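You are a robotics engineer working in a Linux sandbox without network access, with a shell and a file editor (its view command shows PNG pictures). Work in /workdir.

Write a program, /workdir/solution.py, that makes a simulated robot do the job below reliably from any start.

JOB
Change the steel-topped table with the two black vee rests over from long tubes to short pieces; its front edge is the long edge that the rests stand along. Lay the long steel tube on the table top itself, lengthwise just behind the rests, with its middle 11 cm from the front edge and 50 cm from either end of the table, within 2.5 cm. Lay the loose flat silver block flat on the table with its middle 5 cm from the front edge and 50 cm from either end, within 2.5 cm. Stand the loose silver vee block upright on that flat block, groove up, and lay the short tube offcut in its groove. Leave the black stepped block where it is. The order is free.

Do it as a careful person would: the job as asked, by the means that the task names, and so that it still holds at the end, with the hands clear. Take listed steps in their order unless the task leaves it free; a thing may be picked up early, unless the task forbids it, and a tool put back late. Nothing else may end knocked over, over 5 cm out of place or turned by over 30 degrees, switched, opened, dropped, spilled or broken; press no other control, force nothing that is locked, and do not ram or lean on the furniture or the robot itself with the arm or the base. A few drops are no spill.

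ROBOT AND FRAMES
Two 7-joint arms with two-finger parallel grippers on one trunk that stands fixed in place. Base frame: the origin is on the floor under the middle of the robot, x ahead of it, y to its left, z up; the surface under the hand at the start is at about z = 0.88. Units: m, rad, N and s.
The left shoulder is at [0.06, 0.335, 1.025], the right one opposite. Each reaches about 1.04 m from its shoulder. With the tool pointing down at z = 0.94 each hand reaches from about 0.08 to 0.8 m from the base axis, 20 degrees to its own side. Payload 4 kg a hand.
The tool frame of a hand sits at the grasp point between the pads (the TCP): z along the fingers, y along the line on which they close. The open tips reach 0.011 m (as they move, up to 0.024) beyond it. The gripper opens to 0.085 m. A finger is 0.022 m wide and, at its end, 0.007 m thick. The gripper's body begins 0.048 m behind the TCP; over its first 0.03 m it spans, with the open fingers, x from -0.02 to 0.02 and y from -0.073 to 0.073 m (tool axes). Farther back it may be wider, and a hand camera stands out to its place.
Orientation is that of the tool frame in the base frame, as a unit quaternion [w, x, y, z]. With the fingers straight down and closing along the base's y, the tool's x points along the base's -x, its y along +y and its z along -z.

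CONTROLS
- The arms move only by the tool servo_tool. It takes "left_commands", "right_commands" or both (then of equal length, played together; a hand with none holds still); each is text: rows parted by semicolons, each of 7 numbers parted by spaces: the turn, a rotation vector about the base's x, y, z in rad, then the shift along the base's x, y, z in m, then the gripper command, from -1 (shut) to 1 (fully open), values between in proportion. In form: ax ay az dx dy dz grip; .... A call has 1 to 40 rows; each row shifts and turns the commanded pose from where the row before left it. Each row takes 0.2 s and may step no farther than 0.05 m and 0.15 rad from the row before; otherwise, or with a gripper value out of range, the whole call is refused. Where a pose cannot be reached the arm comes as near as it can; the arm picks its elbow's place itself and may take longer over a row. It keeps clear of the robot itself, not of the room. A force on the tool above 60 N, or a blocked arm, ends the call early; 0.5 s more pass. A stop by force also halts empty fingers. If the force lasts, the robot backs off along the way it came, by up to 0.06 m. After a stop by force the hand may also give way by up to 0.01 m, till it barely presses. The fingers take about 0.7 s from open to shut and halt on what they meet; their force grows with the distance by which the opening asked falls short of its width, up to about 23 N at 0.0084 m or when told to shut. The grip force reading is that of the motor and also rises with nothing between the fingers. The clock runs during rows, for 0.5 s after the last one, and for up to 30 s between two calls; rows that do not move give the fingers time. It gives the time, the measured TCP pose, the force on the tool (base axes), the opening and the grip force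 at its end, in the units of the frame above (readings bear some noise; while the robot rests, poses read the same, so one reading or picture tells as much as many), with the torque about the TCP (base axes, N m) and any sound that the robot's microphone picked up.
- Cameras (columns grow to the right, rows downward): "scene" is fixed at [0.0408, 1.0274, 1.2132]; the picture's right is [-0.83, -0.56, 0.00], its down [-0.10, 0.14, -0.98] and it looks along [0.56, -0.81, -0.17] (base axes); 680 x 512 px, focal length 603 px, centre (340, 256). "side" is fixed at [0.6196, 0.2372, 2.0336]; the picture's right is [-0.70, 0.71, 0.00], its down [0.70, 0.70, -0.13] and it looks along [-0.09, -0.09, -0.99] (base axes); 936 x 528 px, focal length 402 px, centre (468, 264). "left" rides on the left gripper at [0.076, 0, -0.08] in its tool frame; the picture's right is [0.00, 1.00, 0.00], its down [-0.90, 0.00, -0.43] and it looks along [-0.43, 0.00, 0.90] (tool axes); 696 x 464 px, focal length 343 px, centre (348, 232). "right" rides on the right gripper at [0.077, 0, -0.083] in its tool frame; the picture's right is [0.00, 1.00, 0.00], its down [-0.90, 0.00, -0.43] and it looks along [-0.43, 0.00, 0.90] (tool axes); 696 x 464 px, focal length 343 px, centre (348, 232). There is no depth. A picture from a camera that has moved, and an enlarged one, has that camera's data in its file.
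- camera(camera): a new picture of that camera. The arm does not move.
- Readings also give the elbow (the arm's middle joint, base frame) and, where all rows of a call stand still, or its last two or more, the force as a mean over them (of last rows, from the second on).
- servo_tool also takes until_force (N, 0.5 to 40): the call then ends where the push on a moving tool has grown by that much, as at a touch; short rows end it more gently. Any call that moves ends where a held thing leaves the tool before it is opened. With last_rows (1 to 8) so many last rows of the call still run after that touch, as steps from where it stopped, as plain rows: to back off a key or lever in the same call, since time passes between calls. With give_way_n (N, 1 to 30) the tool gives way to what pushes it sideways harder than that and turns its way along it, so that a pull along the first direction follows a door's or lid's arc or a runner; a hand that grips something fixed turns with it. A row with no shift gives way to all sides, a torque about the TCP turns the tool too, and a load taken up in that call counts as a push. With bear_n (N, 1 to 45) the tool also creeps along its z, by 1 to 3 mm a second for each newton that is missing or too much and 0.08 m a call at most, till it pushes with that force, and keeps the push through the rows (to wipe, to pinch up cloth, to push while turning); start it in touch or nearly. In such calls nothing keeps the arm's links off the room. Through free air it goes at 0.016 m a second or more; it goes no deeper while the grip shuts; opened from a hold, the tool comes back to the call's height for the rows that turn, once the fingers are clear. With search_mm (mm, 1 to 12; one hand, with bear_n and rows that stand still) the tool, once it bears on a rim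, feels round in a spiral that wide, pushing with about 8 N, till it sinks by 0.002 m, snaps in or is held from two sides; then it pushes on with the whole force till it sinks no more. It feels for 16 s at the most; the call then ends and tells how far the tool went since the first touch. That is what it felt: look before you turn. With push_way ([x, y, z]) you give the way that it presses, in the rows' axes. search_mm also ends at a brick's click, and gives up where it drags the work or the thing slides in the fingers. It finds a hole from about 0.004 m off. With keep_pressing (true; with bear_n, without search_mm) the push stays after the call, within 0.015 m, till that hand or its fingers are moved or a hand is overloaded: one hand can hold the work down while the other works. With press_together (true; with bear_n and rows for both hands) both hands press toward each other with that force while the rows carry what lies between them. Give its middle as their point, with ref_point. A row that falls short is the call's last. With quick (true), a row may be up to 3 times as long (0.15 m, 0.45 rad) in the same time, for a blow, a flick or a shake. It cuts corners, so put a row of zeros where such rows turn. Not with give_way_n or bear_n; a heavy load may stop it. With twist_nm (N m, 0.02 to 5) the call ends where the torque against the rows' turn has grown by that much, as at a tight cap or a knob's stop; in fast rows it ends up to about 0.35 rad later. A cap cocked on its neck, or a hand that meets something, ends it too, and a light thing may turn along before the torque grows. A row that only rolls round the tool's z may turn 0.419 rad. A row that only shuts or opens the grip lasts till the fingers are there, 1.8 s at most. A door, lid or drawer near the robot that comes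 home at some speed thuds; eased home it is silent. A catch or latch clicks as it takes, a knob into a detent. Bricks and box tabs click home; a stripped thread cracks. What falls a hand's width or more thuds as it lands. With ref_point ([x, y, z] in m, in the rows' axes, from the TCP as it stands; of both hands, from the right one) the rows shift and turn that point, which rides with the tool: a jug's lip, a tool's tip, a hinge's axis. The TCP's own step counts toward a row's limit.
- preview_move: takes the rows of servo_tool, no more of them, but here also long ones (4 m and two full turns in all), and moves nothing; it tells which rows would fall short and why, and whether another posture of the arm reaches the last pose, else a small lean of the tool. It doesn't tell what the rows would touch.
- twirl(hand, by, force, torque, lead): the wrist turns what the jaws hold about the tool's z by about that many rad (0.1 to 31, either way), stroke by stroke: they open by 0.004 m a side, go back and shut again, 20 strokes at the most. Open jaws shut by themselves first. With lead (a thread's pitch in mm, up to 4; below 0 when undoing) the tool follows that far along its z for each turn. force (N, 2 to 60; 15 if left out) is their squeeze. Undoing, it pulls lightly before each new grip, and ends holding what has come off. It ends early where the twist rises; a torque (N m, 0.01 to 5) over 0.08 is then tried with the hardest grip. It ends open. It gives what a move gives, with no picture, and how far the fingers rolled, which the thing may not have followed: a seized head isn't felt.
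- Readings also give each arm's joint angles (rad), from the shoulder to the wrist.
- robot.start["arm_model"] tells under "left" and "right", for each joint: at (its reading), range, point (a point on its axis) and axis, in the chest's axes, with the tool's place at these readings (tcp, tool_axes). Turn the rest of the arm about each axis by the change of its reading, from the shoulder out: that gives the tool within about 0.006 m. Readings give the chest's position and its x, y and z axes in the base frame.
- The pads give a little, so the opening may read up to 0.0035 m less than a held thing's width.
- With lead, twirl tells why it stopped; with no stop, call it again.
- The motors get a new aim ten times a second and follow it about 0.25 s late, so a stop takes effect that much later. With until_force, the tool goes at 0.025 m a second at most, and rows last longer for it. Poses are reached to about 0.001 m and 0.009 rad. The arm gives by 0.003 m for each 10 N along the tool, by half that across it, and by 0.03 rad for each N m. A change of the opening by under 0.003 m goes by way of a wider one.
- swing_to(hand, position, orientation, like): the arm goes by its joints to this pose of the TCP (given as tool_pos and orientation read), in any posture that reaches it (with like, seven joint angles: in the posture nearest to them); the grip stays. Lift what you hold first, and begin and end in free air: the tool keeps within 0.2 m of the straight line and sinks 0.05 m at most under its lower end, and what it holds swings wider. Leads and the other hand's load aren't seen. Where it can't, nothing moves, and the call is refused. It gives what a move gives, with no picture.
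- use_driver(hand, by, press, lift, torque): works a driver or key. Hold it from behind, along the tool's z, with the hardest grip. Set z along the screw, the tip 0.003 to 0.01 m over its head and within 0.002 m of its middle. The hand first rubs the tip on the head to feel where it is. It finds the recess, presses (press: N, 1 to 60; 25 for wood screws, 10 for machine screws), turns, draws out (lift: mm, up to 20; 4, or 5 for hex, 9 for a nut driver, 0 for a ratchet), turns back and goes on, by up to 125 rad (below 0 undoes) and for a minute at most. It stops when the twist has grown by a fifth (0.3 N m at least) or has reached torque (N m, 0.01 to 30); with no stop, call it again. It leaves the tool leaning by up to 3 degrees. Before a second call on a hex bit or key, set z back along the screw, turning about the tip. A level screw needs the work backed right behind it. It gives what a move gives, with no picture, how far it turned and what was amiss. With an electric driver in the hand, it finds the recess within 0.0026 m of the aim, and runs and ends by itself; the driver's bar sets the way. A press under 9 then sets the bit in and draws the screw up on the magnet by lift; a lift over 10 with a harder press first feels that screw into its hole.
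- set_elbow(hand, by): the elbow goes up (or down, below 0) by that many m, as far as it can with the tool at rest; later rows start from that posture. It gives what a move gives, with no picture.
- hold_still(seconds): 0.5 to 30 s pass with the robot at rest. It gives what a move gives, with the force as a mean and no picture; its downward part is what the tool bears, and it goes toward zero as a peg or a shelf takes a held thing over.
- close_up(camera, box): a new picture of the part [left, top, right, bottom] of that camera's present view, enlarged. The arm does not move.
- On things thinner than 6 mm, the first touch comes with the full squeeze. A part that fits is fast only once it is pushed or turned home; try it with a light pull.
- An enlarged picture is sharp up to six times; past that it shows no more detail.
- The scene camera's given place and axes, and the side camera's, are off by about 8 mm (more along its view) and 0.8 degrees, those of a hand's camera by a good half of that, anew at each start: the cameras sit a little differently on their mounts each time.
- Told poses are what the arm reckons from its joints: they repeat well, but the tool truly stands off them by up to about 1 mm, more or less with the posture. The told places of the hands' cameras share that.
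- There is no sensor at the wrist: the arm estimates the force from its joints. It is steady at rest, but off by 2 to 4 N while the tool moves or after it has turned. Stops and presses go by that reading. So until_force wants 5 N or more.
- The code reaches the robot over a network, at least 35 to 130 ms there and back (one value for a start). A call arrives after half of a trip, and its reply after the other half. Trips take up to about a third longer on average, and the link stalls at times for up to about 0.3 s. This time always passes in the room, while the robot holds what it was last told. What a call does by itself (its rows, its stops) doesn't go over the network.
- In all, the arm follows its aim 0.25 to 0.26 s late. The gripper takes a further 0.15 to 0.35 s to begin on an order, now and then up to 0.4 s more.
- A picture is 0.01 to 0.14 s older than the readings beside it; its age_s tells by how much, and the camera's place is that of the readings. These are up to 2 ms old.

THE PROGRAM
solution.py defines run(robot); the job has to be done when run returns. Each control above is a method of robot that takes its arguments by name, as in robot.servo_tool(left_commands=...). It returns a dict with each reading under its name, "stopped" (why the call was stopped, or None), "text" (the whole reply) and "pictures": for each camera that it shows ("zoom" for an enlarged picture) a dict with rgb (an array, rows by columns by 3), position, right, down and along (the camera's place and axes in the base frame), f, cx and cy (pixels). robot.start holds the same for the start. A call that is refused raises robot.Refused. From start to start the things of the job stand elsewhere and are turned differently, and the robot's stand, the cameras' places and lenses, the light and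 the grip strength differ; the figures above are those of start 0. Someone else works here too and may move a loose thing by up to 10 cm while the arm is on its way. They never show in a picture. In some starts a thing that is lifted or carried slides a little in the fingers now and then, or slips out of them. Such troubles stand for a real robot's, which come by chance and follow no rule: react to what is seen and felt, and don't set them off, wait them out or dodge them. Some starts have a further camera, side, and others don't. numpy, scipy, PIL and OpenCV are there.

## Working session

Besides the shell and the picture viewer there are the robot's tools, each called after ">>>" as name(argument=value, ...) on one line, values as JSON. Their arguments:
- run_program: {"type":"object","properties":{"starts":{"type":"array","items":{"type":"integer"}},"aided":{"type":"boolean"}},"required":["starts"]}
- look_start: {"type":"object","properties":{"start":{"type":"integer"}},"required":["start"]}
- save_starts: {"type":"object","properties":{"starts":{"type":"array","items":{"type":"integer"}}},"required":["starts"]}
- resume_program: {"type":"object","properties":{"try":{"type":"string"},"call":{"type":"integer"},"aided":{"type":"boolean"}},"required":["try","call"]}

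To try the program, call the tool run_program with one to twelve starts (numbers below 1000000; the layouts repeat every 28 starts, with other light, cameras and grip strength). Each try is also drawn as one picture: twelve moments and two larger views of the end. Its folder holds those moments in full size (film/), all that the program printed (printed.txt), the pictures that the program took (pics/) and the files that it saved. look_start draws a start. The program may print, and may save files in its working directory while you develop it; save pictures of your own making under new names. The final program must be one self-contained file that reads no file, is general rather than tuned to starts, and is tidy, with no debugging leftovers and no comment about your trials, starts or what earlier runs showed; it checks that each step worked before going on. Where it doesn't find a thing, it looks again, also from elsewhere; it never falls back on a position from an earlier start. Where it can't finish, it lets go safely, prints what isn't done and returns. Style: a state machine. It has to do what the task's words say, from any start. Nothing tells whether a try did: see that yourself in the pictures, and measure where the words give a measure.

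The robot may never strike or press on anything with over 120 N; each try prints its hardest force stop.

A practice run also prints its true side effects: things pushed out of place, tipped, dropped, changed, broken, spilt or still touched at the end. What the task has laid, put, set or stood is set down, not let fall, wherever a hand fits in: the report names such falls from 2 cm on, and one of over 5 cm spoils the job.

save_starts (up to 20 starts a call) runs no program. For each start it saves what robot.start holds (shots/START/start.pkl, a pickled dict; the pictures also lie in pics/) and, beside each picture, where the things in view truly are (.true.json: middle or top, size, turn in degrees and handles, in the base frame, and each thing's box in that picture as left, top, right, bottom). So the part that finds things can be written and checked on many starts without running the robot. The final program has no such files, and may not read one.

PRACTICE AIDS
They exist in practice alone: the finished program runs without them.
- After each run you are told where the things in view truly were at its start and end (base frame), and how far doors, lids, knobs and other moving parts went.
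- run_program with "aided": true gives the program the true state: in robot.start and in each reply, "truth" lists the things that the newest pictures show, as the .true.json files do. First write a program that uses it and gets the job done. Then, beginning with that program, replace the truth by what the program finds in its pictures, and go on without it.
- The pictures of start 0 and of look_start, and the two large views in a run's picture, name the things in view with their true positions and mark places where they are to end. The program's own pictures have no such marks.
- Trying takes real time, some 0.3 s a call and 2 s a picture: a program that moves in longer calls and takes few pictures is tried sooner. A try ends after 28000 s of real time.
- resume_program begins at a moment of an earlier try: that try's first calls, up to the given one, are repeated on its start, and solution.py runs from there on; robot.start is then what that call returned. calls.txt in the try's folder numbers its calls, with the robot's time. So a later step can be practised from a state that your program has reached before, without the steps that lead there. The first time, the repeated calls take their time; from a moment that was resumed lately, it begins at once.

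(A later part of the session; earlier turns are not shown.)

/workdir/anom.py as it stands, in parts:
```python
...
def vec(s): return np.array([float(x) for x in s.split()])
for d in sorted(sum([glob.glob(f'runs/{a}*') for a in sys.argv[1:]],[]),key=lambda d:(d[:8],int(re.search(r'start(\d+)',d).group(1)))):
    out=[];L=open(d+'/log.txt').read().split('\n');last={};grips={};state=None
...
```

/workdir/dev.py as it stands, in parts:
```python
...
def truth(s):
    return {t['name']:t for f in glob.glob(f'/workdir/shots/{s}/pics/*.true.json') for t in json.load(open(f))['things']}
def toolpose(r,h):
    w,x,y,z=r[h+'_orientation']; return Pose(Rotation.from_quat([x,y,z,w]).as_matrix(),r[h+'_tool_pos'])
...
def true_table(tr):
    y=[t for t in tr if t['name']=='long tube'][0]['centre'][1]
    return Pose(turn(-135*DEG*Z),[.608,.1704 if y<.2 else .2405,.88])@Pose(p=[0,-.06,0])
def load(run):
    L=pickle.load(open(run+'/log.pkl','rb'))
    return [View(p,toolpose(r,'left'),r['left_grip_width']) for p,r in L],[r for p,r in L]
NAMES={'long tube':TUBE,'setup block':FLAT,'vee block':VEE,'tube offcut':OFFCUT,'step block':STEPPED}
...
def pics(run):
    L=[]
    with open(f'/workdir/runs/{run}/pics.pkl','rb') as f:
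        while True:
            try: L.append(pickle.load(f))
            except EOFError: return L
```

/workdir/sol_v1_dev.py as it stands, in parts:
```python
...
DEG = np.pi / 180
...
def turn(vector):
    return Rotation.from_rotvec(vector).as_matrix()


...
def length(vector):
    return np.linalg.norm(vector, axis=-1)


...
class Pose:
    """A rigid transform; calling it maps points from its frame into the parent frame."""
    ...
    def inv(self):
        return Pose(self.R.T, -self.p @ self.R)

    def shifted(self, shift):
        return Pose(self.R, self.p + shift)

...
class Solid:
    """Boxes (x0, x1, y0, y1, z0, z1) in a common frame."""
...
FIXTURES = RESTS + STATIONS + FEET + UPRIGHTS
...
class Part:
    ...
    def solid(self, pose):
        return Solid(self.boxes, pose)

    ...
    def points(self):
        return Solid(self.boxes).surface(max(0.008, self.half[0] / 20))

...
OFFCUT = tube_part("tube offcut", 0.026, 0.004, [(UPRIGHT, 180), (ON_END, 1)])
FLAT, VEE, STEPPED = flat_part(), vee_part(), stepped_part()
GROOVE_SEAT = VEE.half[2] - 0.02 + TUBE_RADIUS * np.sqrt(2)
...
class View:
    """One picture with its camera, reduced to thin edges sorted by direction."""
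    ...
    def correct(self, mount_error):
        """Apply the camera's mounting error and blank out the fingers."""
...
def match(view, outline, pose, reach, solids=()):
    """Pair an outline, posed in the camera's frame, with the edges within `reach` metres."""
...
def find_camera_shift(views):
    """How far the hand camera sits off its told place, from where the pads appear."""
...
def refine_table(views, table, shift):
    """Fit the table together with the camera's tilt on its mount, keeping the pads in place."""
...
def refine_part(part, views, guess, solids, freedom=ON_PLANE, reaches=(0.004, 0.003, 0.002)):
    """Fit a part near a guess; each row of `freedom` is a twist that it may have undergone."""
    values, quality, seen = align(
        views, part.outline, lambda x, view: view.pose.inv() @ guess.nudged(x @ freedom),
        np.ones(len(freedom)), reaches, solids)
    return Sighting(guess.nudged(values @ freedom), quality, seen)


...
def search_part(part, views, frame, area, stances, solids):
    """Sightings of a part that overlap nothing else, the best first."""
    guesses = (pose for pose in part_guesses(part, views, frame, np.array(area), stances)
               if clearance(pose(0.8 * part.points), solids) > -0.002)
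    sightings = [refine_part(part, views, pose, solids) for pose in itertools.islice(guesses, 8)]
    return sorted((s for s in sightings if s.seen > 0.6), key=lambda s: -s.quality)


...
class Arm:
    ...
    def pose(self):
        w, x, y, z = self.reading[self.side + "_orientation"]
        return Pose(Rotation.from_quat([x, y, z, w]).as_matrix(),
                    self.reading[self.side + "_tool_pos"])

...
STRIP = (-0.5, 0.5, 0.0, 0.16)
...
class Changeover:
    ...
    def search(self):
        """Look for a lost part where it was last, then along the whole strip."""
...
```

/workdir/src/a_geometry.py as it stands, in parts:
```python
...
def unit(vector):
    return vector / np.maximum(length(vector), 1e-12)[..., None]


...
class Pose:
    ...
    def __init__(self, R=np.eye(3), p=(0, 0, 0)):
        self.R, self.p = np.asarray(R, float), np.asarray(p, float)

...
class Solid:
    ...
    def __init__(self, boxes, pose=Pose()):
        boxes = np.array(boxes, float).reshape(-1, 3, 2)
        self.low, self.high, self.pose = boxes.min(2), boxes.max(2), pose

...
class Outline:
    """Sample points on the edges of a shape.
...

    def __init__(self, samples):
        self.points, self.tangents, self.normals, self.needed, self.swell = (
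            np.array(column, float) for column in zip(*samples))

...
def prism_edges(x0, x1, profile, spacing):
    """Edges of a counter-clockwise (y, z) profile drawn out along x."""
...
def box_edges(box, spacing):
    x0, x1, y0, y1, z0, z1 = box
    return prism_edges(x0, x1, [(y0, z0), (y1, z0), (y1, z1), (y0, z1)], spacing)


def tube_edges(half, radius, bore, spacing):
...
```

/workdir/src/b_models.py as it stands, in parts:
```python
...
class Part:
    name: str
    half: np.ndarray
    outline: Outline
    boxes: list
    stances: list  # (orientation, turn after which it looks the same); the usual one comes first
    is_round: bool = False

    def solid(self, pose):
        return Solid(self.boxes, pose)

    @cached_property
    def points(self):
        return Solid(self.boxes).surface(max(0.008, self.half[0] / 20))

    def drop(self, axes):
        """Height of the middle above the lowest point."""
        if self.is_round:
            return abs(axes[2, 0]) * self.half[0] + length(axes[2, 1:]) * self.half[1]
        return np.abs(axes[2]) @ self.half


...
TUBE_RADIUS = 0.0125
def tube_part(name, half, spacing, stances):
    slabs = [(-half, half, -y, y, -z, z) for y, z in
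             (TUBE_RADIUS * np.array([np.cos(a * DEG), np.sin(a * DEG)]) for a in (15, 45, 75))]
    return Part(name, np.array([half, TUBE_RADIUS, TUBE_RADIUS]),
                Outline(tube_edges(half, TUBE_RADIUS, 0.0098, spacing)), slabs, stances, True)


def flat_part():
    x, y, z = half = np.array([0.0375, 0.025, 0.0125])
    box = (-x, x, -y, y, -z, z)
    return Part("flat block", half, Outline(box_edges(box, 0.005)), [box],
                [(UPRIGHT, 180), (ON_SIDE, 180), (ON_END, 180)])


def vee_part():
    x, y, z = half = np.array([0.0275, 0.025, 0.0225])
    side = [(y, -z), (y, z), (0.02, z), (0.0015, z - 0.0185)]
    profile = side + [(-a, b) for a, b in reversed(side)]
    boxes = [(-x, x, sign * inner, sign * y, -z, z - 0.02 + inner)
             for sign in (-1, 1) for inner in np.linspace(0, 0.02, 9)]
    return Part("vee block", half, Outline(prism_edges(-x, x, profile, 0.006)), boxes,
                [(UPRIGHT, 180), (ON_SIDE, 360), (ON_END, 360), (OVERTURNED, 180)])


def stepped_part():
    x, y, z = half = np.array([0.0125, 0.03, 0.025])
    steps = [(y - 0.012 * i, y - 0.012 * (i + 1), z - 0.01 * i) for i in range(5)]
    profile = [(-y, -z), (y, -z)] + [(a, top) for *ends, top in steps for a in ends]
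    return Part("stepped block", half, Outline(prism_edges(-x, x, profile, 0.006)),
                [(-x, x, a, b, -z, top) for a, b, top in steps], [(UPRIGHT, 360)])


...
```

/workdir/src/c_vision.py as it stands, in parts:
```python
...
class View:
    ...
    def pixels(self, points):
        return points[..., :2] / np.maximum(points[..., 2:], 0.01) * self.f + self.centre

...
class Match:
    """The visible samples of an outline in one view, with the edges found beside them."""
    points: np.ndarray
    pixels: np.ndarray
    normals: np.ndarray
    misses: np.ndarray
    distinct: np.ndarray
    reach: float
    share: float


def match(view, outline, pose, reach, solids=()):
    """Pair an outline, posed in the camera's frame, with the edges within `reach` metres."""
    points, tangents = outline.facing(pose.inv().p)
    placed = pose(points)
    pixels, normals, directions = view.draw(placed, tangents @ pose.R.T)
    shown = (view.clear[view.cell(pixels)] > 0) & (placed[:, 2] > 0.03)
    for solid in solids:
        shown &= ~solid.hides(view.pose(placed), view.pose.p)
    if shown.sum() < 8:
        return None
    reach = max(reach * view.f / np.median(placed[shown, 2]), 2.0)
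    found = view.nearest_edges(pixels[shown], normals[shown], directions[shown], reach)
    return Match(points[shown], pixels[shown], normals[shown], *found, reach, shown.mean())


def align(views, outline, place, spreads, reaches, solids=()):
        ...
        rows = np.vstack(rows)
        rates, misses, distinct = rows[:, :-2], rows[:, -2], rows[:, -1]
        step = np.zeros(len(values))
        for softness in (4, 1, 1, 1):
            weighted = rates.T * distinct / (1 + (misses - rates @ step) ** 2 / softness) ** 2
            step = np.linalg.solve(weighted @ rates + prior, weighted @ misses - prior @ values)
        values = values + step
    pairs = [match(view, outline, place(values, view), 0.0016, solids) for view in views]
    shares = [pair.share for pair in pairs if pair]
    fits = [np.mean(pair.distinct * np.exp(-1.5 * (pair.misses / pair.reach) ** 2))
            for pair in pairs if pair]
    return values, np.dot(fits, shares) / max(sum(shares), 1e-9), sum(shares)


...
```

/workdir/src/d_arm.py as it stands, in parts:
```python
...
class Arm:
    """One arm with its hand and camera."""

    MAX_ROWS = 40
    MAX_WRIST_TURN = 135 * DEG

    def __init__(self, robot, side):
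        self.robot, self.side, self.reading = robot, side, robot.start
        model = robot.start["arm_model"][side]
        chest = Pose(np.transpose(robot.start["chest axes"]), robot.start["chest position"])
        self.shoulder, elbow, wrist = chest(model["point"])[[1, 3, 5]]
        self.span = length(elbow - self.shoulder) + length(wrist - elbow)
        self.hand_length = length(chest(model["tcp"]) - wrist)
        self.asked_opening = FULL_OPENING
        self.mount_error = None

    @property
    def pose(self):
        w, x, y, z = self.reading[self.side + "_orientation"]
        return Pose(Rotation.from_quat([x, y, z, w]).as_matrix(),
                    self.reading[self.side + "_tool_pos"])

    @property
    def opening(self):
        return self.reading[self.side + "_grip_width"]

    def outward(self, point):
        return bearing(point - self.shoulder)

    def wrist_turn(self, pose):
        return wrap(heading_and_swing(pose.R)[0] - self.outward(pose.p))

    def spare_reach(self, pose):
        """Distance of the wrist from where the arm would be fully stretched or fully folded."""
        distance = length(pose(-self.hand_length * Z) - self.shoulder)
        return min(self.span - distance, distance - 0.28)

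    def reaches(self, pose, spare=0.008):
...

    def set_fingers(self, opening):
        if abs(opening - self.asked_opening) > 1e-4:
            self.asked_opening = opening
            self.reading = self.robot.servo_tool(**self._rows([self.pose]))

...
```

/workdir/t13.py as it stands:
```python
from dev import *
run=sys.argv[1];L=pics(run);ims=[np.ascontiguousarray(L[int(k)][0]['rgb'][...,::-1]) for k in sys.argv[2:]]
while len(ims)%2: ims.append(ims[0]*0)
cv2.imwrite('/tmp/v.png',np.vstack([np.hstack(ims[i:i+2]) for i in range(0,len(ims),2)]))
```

>>> resume_program(try="008_start7", call=53, aided=true)

```text
start 7: the program ran to its end; ended at 174 s after 27 calls; force stops 0; side effects: setup block is still touched; setup block doesn't lie flat; picture: runs/011_start7/film.png
truly, at the start (base frame, m): long tube middle [0.608, 0.241, 0.919], turned -135.0 degrees; setup block middle [0.87, 0.502, 0.892], turned -45.0 degrees; vee block middle [0.331, -0.027, 0.902], turned -165.0 degrees; tube offcut middle [0.361, 0.064, 0.892], turned -137.0 degrees
truly, at the end (base frame, m): long tube middle [0.636, 0.215, 0.892], turned -135.0 degrees; transfer table top [0.615, 0.233, 0.88], turned -135.0 degrees; setup block middle [0.802, 0.479, 0.958], turned -45.0 degrees; vee block middle [0.331, -0.027, 0.902], turned -165.0 degrees; tube offcut middle [0.361, 0.064, 0.892], turned -137.0 degrees; step block middle [0.926, 0.573, 0.905], turned -45.0 degrees
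30 -0.29 60 100 [ 0.31  0.62  0.74 30.09] -8.1 None
30 -0.32 60 100 [ 0.33  0.64  0.76 31.19] -7.2 None
30 -0.35 62 100 [ 0.35  0.66  0.79 32.49] -7.8 None
45 -0.32 61 99 [ 0.31  0.59  0.76 29.99] -7.9 None
45 -0.35 60 99 [ 0.33  0.62  0.79 31.08] -7.5 None
45 -0.38 61 100 [ 0.34  0.64  0.82 32.13] -7.8 None
60 -0.35 59 100 [ 0.35  0.58  0.79 30.86] -7.4 None
60 -0.38 60 100 [ 0.35  0.6   0.82 31.8 ] -8.2 None
60 -0.41 60 100 [ 0.36  0.62  0.84 32.74] -7.3 None
15 -0.25 60 99 [ 0.33  0.65  0.71 30.38] -9.8 None
15 -0.28 60 100 [ 0.36  0.67  0.73 31.7 ] -7.1 None
15 -0.31 59 94 [ 0.39  0.69  0.75 33.07] -7.8 None
```

```bash
cd /workdir && cat > t14.py <<'EOF'
from dev import *
import re
for run in sorted(glob.glob('runs/008*')):
    s=int(re.search(r'start(\d+)',run).group(1));tr=truth(s);T=true_table(tr.values());last={n:t['centre'] for n,t in tr.items() if n in NAMES};o=[]
    for k,(p,r) in enumerate(pics(run[5:])):
        for t in r['truth']:
            n=t['name']
            if n in NAMES:
                if n in last and length(np.subtract(last[n],t['centre']))>.003 and abs(T.inv()(t['centre'])[0])>.03: o.append(f"{n} pic{k} t{r['t']} {(T.inv()(last[n])*1e3).round()}->{(T.inv()(t['centre'])*1e3).round()}")
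                last[n]=t['centre']
    print(s,*o)
EOF
python t14.py; grep -h "^  #54\|^  #53\|^  #52" runs/008_start10/log.txt | cut -c1-400; python t13.py 008_start6 0 1 2 3
```

```text
1
10 setup block pic12 t129.3 [-386.   39.   12.]->[-296.   36.   12.]
11
12
2
3
4
5
6
7
8
9
  #52 servo 116.9 [-384.2   38.7   21.8] F [0.8, -0.5, 0.7] w 0.0851 0.0 [-0.1  1.1  0.3  0.7 -0.1  0.9 -0.2] 
  #53 servo 118.5 [-384.2   38.7   22.1] F [1.2, 0.4, 0.6] w 0.0752 33.5 [-0.1  1.1  0.3  0.7 -0.1  0.9 -0.2] 
  #54 servo 122.0 [-190.9   54.5   78.4] F [1.4, -0.2, 1.3] w 0.0 27.5 [-0.3  0.6 -0.1  1.4 -0.2  0.6  0.6] stopped in row 15 (left hand): the held thing left the tool; the commanded pose is now the measured one
```

View /tmp/v.png

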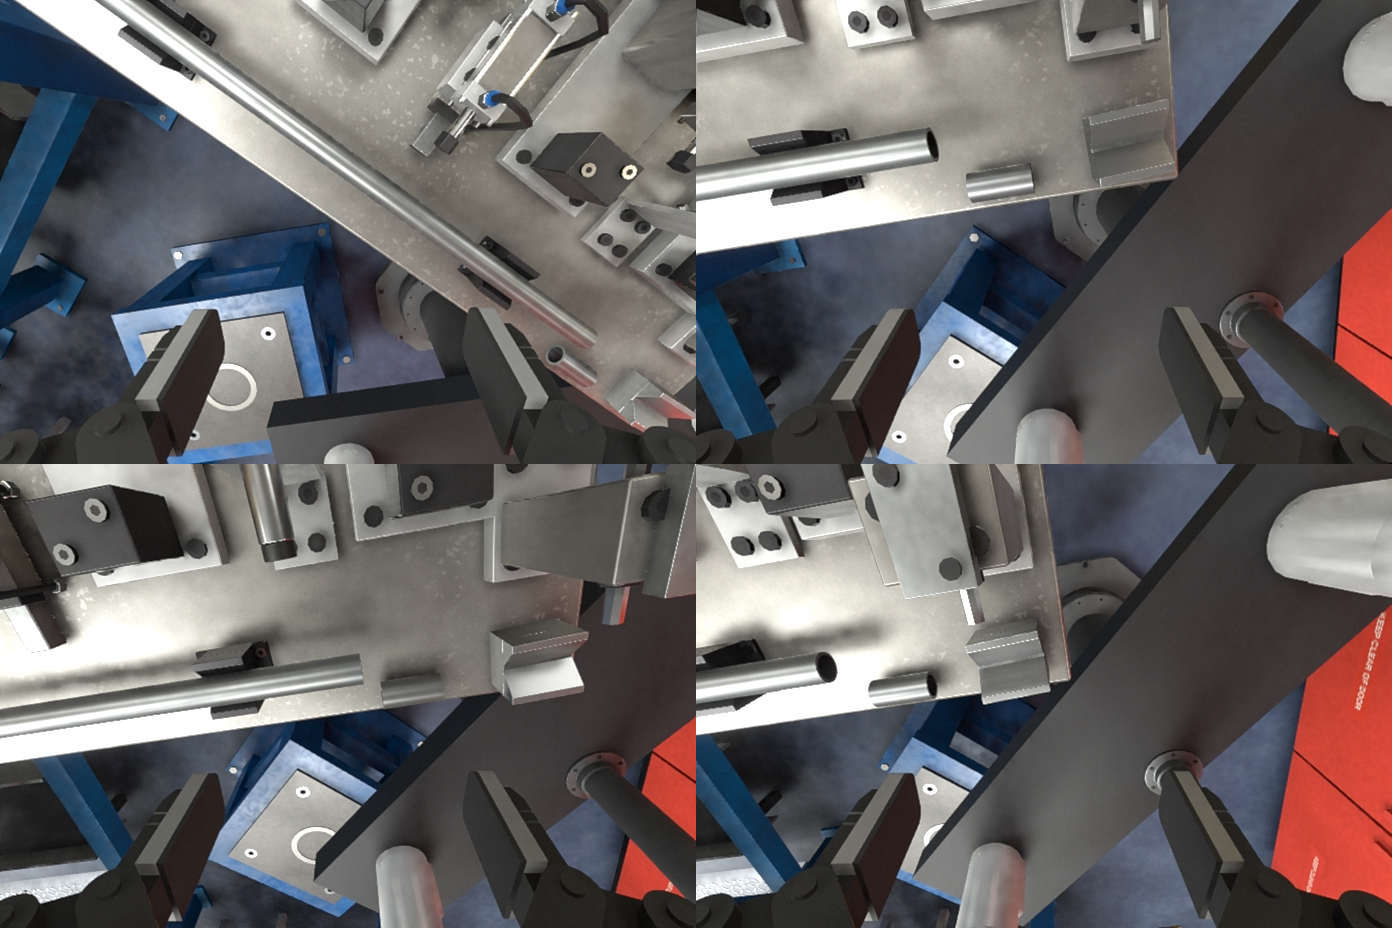

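```bash
cd /workdir && mkdir -p cache && cat >> dev.py <<'EOF'
import os,re
def setup(run,n=8):
    L=pics(run);V=[View(p,toolpose(r,'left'),r['left_grip_width']) for p,r in L];f=f'/workdir/cache/{run}.pkl'
    if not os.path.exists(f):
        shift,q=find_camera_shift(V[:4])
        for v in V[:n]: v.correct(Pose(p=shift))
        T,M,q=refine_table(V[:n],true_table(L[0][1]['truth']),shift);pickle.dump((T.R,T.p,M.R,M.p),open(f,'wb'))
    a=pickle.load(open(f,'rb'));T,M=Pose(*a[:2]),Pose(*a[2:])
    for v in V: v.correct(M)
    known={};TR=[]
    for p,r in L:
        known={**known,**{NAMES[t['name']]:Pose(turn(t['yaw']*DEG*Z),t['centre']) for t in r['truth'] if t['name'] in NAMES}};known[STEPPED]=T@Pose(p=[-.459,.05,.025]);TR.append(known)
    return V,T,TR
EOF
cat > t15.py <<'EOF'
from dev import *
def groups(part,views,pose,solids):
    F=[];K=[]
    for v in views:
        m=match(v,part.outline,v.pose.inv()@pose,.0016,solids)
        if m: F.append(m.distinct*np.exp(-1.5*(m.misses/m.reach)**2));K.append(np.abs(m.points[:,0])>part.half[0]-1e-4)
    F=np.concatenate(F);K=np.concatenate(K)
    return f'{F[~K].sum()/((~K).sum()+3):.2f}/{F[K].sum()/(K.sum()+3):.2f}'
for run in sys.argv[1:]:
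    V,T,TR=setup(run);P=TR[7];o=run[9:]
    solids=[Solid(FIXTURES,T)]+[q.solid(P[q]) for q in P if q is not OFFCUT]
    S=search_part(OFFCUT,V[:8],T,STRIP,OFFCUT.stances[:1],solids)
    good=[s for s in S if length(s.pose.p-P[OFFCUT].p)<.005][:1];bad=[s for s in S if length(s.pose.p-P[OFFCUT].p)>.005][:2]
    for n,ss in(('T',good),('F',bad)):
        for s in ss:o+=f' {n} {s.quality:.2f},{s.seen:.1f} {groups(OFFCUT,V[:8],s.pose,solids)}'
    o+=' ||'
    for k in range(8,len(V)):
        P=TR[k];seat=P[VEE].shifted(GROOVE_SEAT*Z)
        if abs(T.inv()(P[VEE].p)[2]-.0475)>.002: continue
        seat=Pose(seat.R,[*seat.p[:2],T.p[2]+.0685]);d=length(seat.p-P[OFFCUT].p)
        solids=[Solid(FIXTURES,T)]+[q.solid(P[q]) for q in P if q is not OFFCUT]
        fr=np.array([np.r_[.004*seat.R[:,0],0,0,0],np.r_[.0005*seat.R[:,1],0,0,0],np.r_[.0005*Z,0,0,0],np.r_[0,0,0,.01*Z]])
        s=refine_part(OFFCUT,[V[k]],seat,solids,fr)
        if s.seen>.5 and not .005<d<.1: o+=f" {'IN' if d<.005 else 'no'} {groups(OFFCUT,[V[k]],s.pose,solids)}"
    print(o,flush=True)
EOF
export OMP_NUM_THREADS=1 OPENBLAS_NUM_THREADS=1; python t15.py 008_start{1,2,3,4,5,6} > /tmp/a.txt & python t15.py 008_start{7,8,9,10,11,12} > /tmp/b.txt; wait; cat /tmp/a.txt /tmp/b.txt
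```

```text
1 T 0.86,3.3 0.84/0.80 F 0.57,1.5 0.61/0.37 F 0.56,1.5 0.59/0.36 || no 0.15/0.56 IN 0.87/0.62 IN 0.86/0.74 IN 0.76/0.66 IN 0.87/0.70
2 T 0.76,3.5 0.76/0.71 F 0.59,1.1 0.66/0.31 F 0.51,1.3 0.52/0.30 || no 0.28/0.61 IN 0.66/0.63 IN 0.69/0.71 IN 0.64/0.62 IN 0.85/0.63 IN 0.62/0.47 IN 0.84/0.68
3 T 0.59,3.2 0.56/0.57 F 0.52,1.5 0.52/0.39 F 0.34,4.9 0.47/0.17 || no 0.28/0.39 IN 0.69/0.60 IN 0.77/0.60 IN 0.65/0.59 IN 0.81/0.41 IN 0.70/0.55 IN 0.76/0.61
4 T 0.75,4.3 0.73/0.72 F 0.41,4.5 0.39/0.40 F 0.35,1.8 0.34/0.39 || no 0.05/0.33
5 T 0.78,4.0 0.74/0.75 F 0.35,1.7 0.32/0.34 F 0.34,1.6 0.32/0.31 || no 0.22/0.45 IN 0.86/0.77 IN 0.87/0.74 IN 0.85/0.66 IN 0.87/0.75
6 T 0.71,4.6 0.72/0.65 F 0.62,0.9 0.67/0.27 F 0.46,1.3 0.49/0.24 || no 0.12/0.61
7 T 0.77,3.6 0.77/0.71 F 0.46,1.2 0.53/0.20 F 0.43,1.4 0.41/0.36 || no 0.14/0.44 IN 0.86/0.73 IN 0.85/0.74 IN 0.83/0.66 IN 0.86/0.69
8 T 0.77,4.6 0.74/0.76 F 0.33,2.5 0.39/0.25 F 0.30,4.5 0.26/0.34 || no 0.08/0.52 IN 0.87/0.77 IN 0.86/0.71 IN 0.73/0.58 IN 0.87/0.70
9 T 0.78,4.4 0.75/0.76 F 0.48,1.5 0.49/0.32 F 0.48,1.5 0.50/0.31 || no 0.26/0.46 IN 0.82/0.77 IN 0.87/0.76 IN 0.80/0.71 IN 0.86/0.76
10 T 0.75,3.4 0.77/0.70 F 0.52,1.4 0.55/0.37 F 0.46,1.5 0.50/0.33 || no 0.07/0.33 IN 0.85/0.72 IN 0.84/0.68 IN 0.80/0.58 IN 0.85/0.70
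11 T 0.72,3.7 0.71/0.67 F 0.51,1.7 0.48/0.46 F 0.36,1.7 0.33/0.47 || no 0.06/0.29 IN 0.69/0.72 IN 0.82/0.68 IN 0.79/0.52 IN 0.84/0.63
12 T 0.77,4.4 0.78/0.73 F 0.50,1.6 0.55/0.34 F 0.36,1.8 0.30/0.37 ||
```

```bash
cd /workdir && cp -r src src_v1 && python - <<'EOF'
import re
def sub(f,a,b,n=1):
    s=open(f).read();assert s.count(a)>=1,(f,a);assert n!=1 or s.count(a)==1,(f,a);open(f,'w').write(s.replace(a,b))
# ---- vision: quality by edge groups
f='src/c_vision.py'
sub(f,'''    points: np.ndarray
    pixels: np.ndarray''','''    points: np.ndarray
    tangents: np.ndarray
    pixels: np.ndarray''')
sub(f,'''    return Match(points[shown], pixels[shown], normals[shown], *found, reach, shown.mean())
''','''    return Match(points[shown], tangents[shown], pixels[shown], normals[shown], *found, reach,
                 shown.mean())


def share_on_edges(outline, pairs):
    """How much of an outline lies on edges. A short shape needs its sides as well as its ends."""
    fits = np.hstack([p.distinct * np.exp(-1.5 * (p.misses / p.reach) ** 2) for p in pairs])
    if not outline.is_short:
        return fits.mean()
    sides = np.hstack([np.abs(pair.tangents[:, 0]) > 0.9 for pair in pairs])
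    return 2 / sum((group.sum() + 3) / (fits[group].sum() + 1e-6) for group in (sides, ~sides))
''')
sub(f,'''    shares = [pair.share for pair in pairs if pair]
    fits = [np.mean(pair.distinct * np.exp(-1.5 * (pair.misses / pair.reach) ** 2))
            for pair in pairs if pair]
    return values, np.dot(fits, shares) / max(sum(shares), 1e-9), sum(shares)
''','''    pairs = [pair for pair in pairs if pair]
    if not pairs:
        return values, 0.0, 0.0
    return values, share_on_edges(outline, pairs), sum(pair.share for pair in pairs)
''')
f='src/a_geometry.py'
sub(f,'''    def __init__(self, samples):
''','''    def __init__(self, samples, is_short=False):
        self.is_short = is_short
''')
f='src/b_models.py'
sub(f,'''    half: np.ndarray
    outline''','''    half: np.ndarray
    weight: float
    outline''')
sub(f,'''    return Part(name, np.array([half, TUBE_RADIUS, TUBE_RADIUS]),
                Outline(tube_edges(half, TUBE_RADIUS, 0.0098, spacing)), slabs, stances, True)''','''    outline = Outline(tube_edges(half, TUBE_RADIUS, 0.0098, spacing), half < 0.1)
    return Part(name, np.array([half, TUBE_RADIUS, TUBE_RADIUS]), 34 * half, outline, slabs,
                stances, True)''')
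sub(f,'half, Outline(box_edges(box, 0.005)), [box]','half, 7.2, Outline(box_edges(box, 0.005), True), [box]')
sub(f,'"vee block", half, Outline(prism_edges(-x, x, profile, 0.006))','"vee block", half, 7.9, Outline(prism_edges(-x, x, profile, 0.006), True)')
sub(f,'"stepped block", half, Outline(prism_edges(-x, x, profile, 0.006))','"stepped block", half, 3.5, Outline(prism_edges(-x, x, profile, 0.006), True)')
# ---- arm
f='src/d_arm.py'
sub(f,'''    MAX_WRIST_TURN = 135 * DEG
''','''    MAX_WRIST_TURN = 135 * DEG
    LINK_WEIGHTS = np.array([19.4, 18.8, 9.5])  # N, lumped at the elbow, the wrist and the TCP
    MAX_SHOULDER_TORQUE = 32.4  # N m, against these weights and the load
''')
sub(f,'''        self.span = length(elbow - self.shoulder) + length(wrist - elbow)
''','''        self.upper_arm, self.forearm = length(elbow - self.shoulder), length(wrist - elbow)
''')
sub(f,'''        return min(self.span - distance, distance - 0.28)
''','''        return min(self.upper_arm + self.forearm - distance, distance - 0.28)

    def posture(self, pose):
        """Elbow, wrist and TCP as seen from the shoulder, with the elbow up."""
        wrist = pose(-self.hand_length * Z) - self.shoulder
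        distance, along = length(wrist), unit(wrist)
        ahead = (self.upper_arm ** 2 - self.forearm ** 2 + distance ** 2) / (2 * distance)
        up = np.sqrt(max(self.upper_arm ** 2 - ahead ** 2, 0)) * unit(Z - along[2] * along)
        return np.array([ahead * along + up, wrist, pose.p - self.shoulder])

    def wrist_bend(self, pose):
        """How far the hand hangs below the forearm's line; near zero the wrist may flip over."""
        elbow, wrist, _ = self.posture(pose)
        return np.cross(unit(wrist - elbow), pose.R[:, 2]) @ unit(np.cross(Z, wrist))

    def lifts(self, pose, weight):
        levers = length(self.posture(pose)[:, :2])
        return levers @ self.LINK_WEIGHTS + levers[2] * weight < self.MAX_SHOULDER_TORQUE
''')
sub(f,'''    def outward(self, point):''','''    @property
    def force(self):
        return np.array(self.reading[self.side + "_wrist_force"])

    @property
    def is_flipped(self):
        return abs(self.reading[self.side + "_joint angles"][4]) > 110 * DEG

    def outward(self, point):''')
sub(f,'''    def set_fingers(self''','''    def raise_elbow(self):
        sag = self.shoulder[2] + self.posture(self.pose)[0, 2] - self.reading[self.side + "_elbow"][2]
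        if sag > 0.012:
            self.reading = self.robot.set_elbow(hand=self.side, by=float(sag))

    def set_fingers(self''')
EOF
cat > t16.py <<'EOF'
from dev import *
class R: pass
r=R();r.start=pickle.load(open(f'shots/4/start.pkl','rb'));arm=Arm(r,'left')
for run in ('008_start4','007_start0'):
  for p,rd in pics(run)[5:]:
    arm.reading=rd;print(np.round(rd['left_joint angles'],1),'bend',round(np.arcsin(arm.wrist_bend(arm.pose)),2),'sag',round(arm.shoulder[2]+arm.posture(arm.pose)[0,2]-rd['left_elbow'][2],3))
EOF
python t16.py
```

```text
[-0.4  0.6 -0.3  1.2  0.1  0.9  0.1] bend 0.85 sag 0.002
[-0.1  0.6 -0.2  1.2  0.2  0.9 -0.3] bend 0.87 sag -0.001
[ 0.   0.7 -0.3  0.7  0.2  1.7  0.1] bend 1.41 sag -0.001
[ 0.3  0.7 -0.1  1.   0.   1.4 -1.1] bend 1.45 sag -0.003
[ 0.1  0.4 -0.3  1.2  0.1  1.3 -0.1] bend 1.32 sag 0.0
[ 0.2  0.8 -0.2  0.5  0.2  1.9  0. ] bend 1.27 sag -0.005
[-0.2  0.9 -0.2  0.9  0.2  0.9 -0.1] bend 0.88 sag -0.002
[-0.4  0.6 -0.7  1.8  0.1  0.5  0.5] bend 0.44 sag 0.019
[-0.5  0.5 -0.7  1.7  0.1  0.7  0.6] bend 0.64 sag 0.014
[ 1.3  0.3 -0.1  2.1  1.3  0.7 -2. ] bend 0.19 sag -0.001
[-0.6  0.6 -0.8  2.   2.6 -0.2 -1.9] bend 0.1 sag 0.029
[-1.   0.5 -1.1  2.   2.6 -0.3 -1.8] bend 0.22 sag 0.029
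[ 0.1  0.6  0.1  1.2  0.   0.9 -0.1] bend 0.87 sag -0.002
[-0.3  0.6  0.   1.1 -0.1  0.9  0.2] bend 0.87 sag -0.002
[ 0.1  0.7 -0.   0.7  0.   1.7  0.2] bend 1.39 sag -0.004
[ 0.4  0.7  0.2  1.  -0.1  1.4 -1. ] bend 1.45 sag -0.003
[ 0.3  0.4 -0.1  1.2  0.   1.3 -0. ] bend 1.33 sag -0.002
[ 0.2  0.8 -0.   0.4  0.   1.9  0.2] bend 1.25 sag -0.007
[ 0.1  1.   0.3  0.6  0.1  1.1 -0.7] bend 1.03 sag -0.004
[-0.3  0.5 -0.6  1.8 -0.   0.4  0.7] bend 0.43 sag 0.013
[-0.7  0.5 -0.9  1.9 -0.1  0.4  0.8] bend 0.37 sag 0.02
[-0.   0.5 -1.   1.8  0.1  0.7  0.8] bend 0.61 sag 0.027
[-0.2  1.1 -1.   0.7  0.4  1.8  1.9] bend 1.11 sag 0.046
[-0.1  1.1 -1.   0.4  0.4  2.   2. ] bend 0.95 sag 0.019
[ 0.9  0.3 -0.3  1.9  0.2  0.6 -0.2] bend 0.61 sag 0.001
[ 0.3  0.7  0.2  1.  -0.2  1.5 -0.9] bend 1.45 sag -0.003
[ 0.3  0.7  0.2  0.9 -0.2  1.7 -0.9] bend 1.43 sag -0.004
[ 0.3  0.3 -0.   1.4  0.   1.3  0. ] bend 1.27 sag -0.002
[ 0.1  0.7  0.   0.8 -0.   1.7  0.2] bend 1.4 sag -0.004
[ 0.4  0.7  0.   0.8 -0.   1.7 -0.1] bend 1.41 sag -0.005
```

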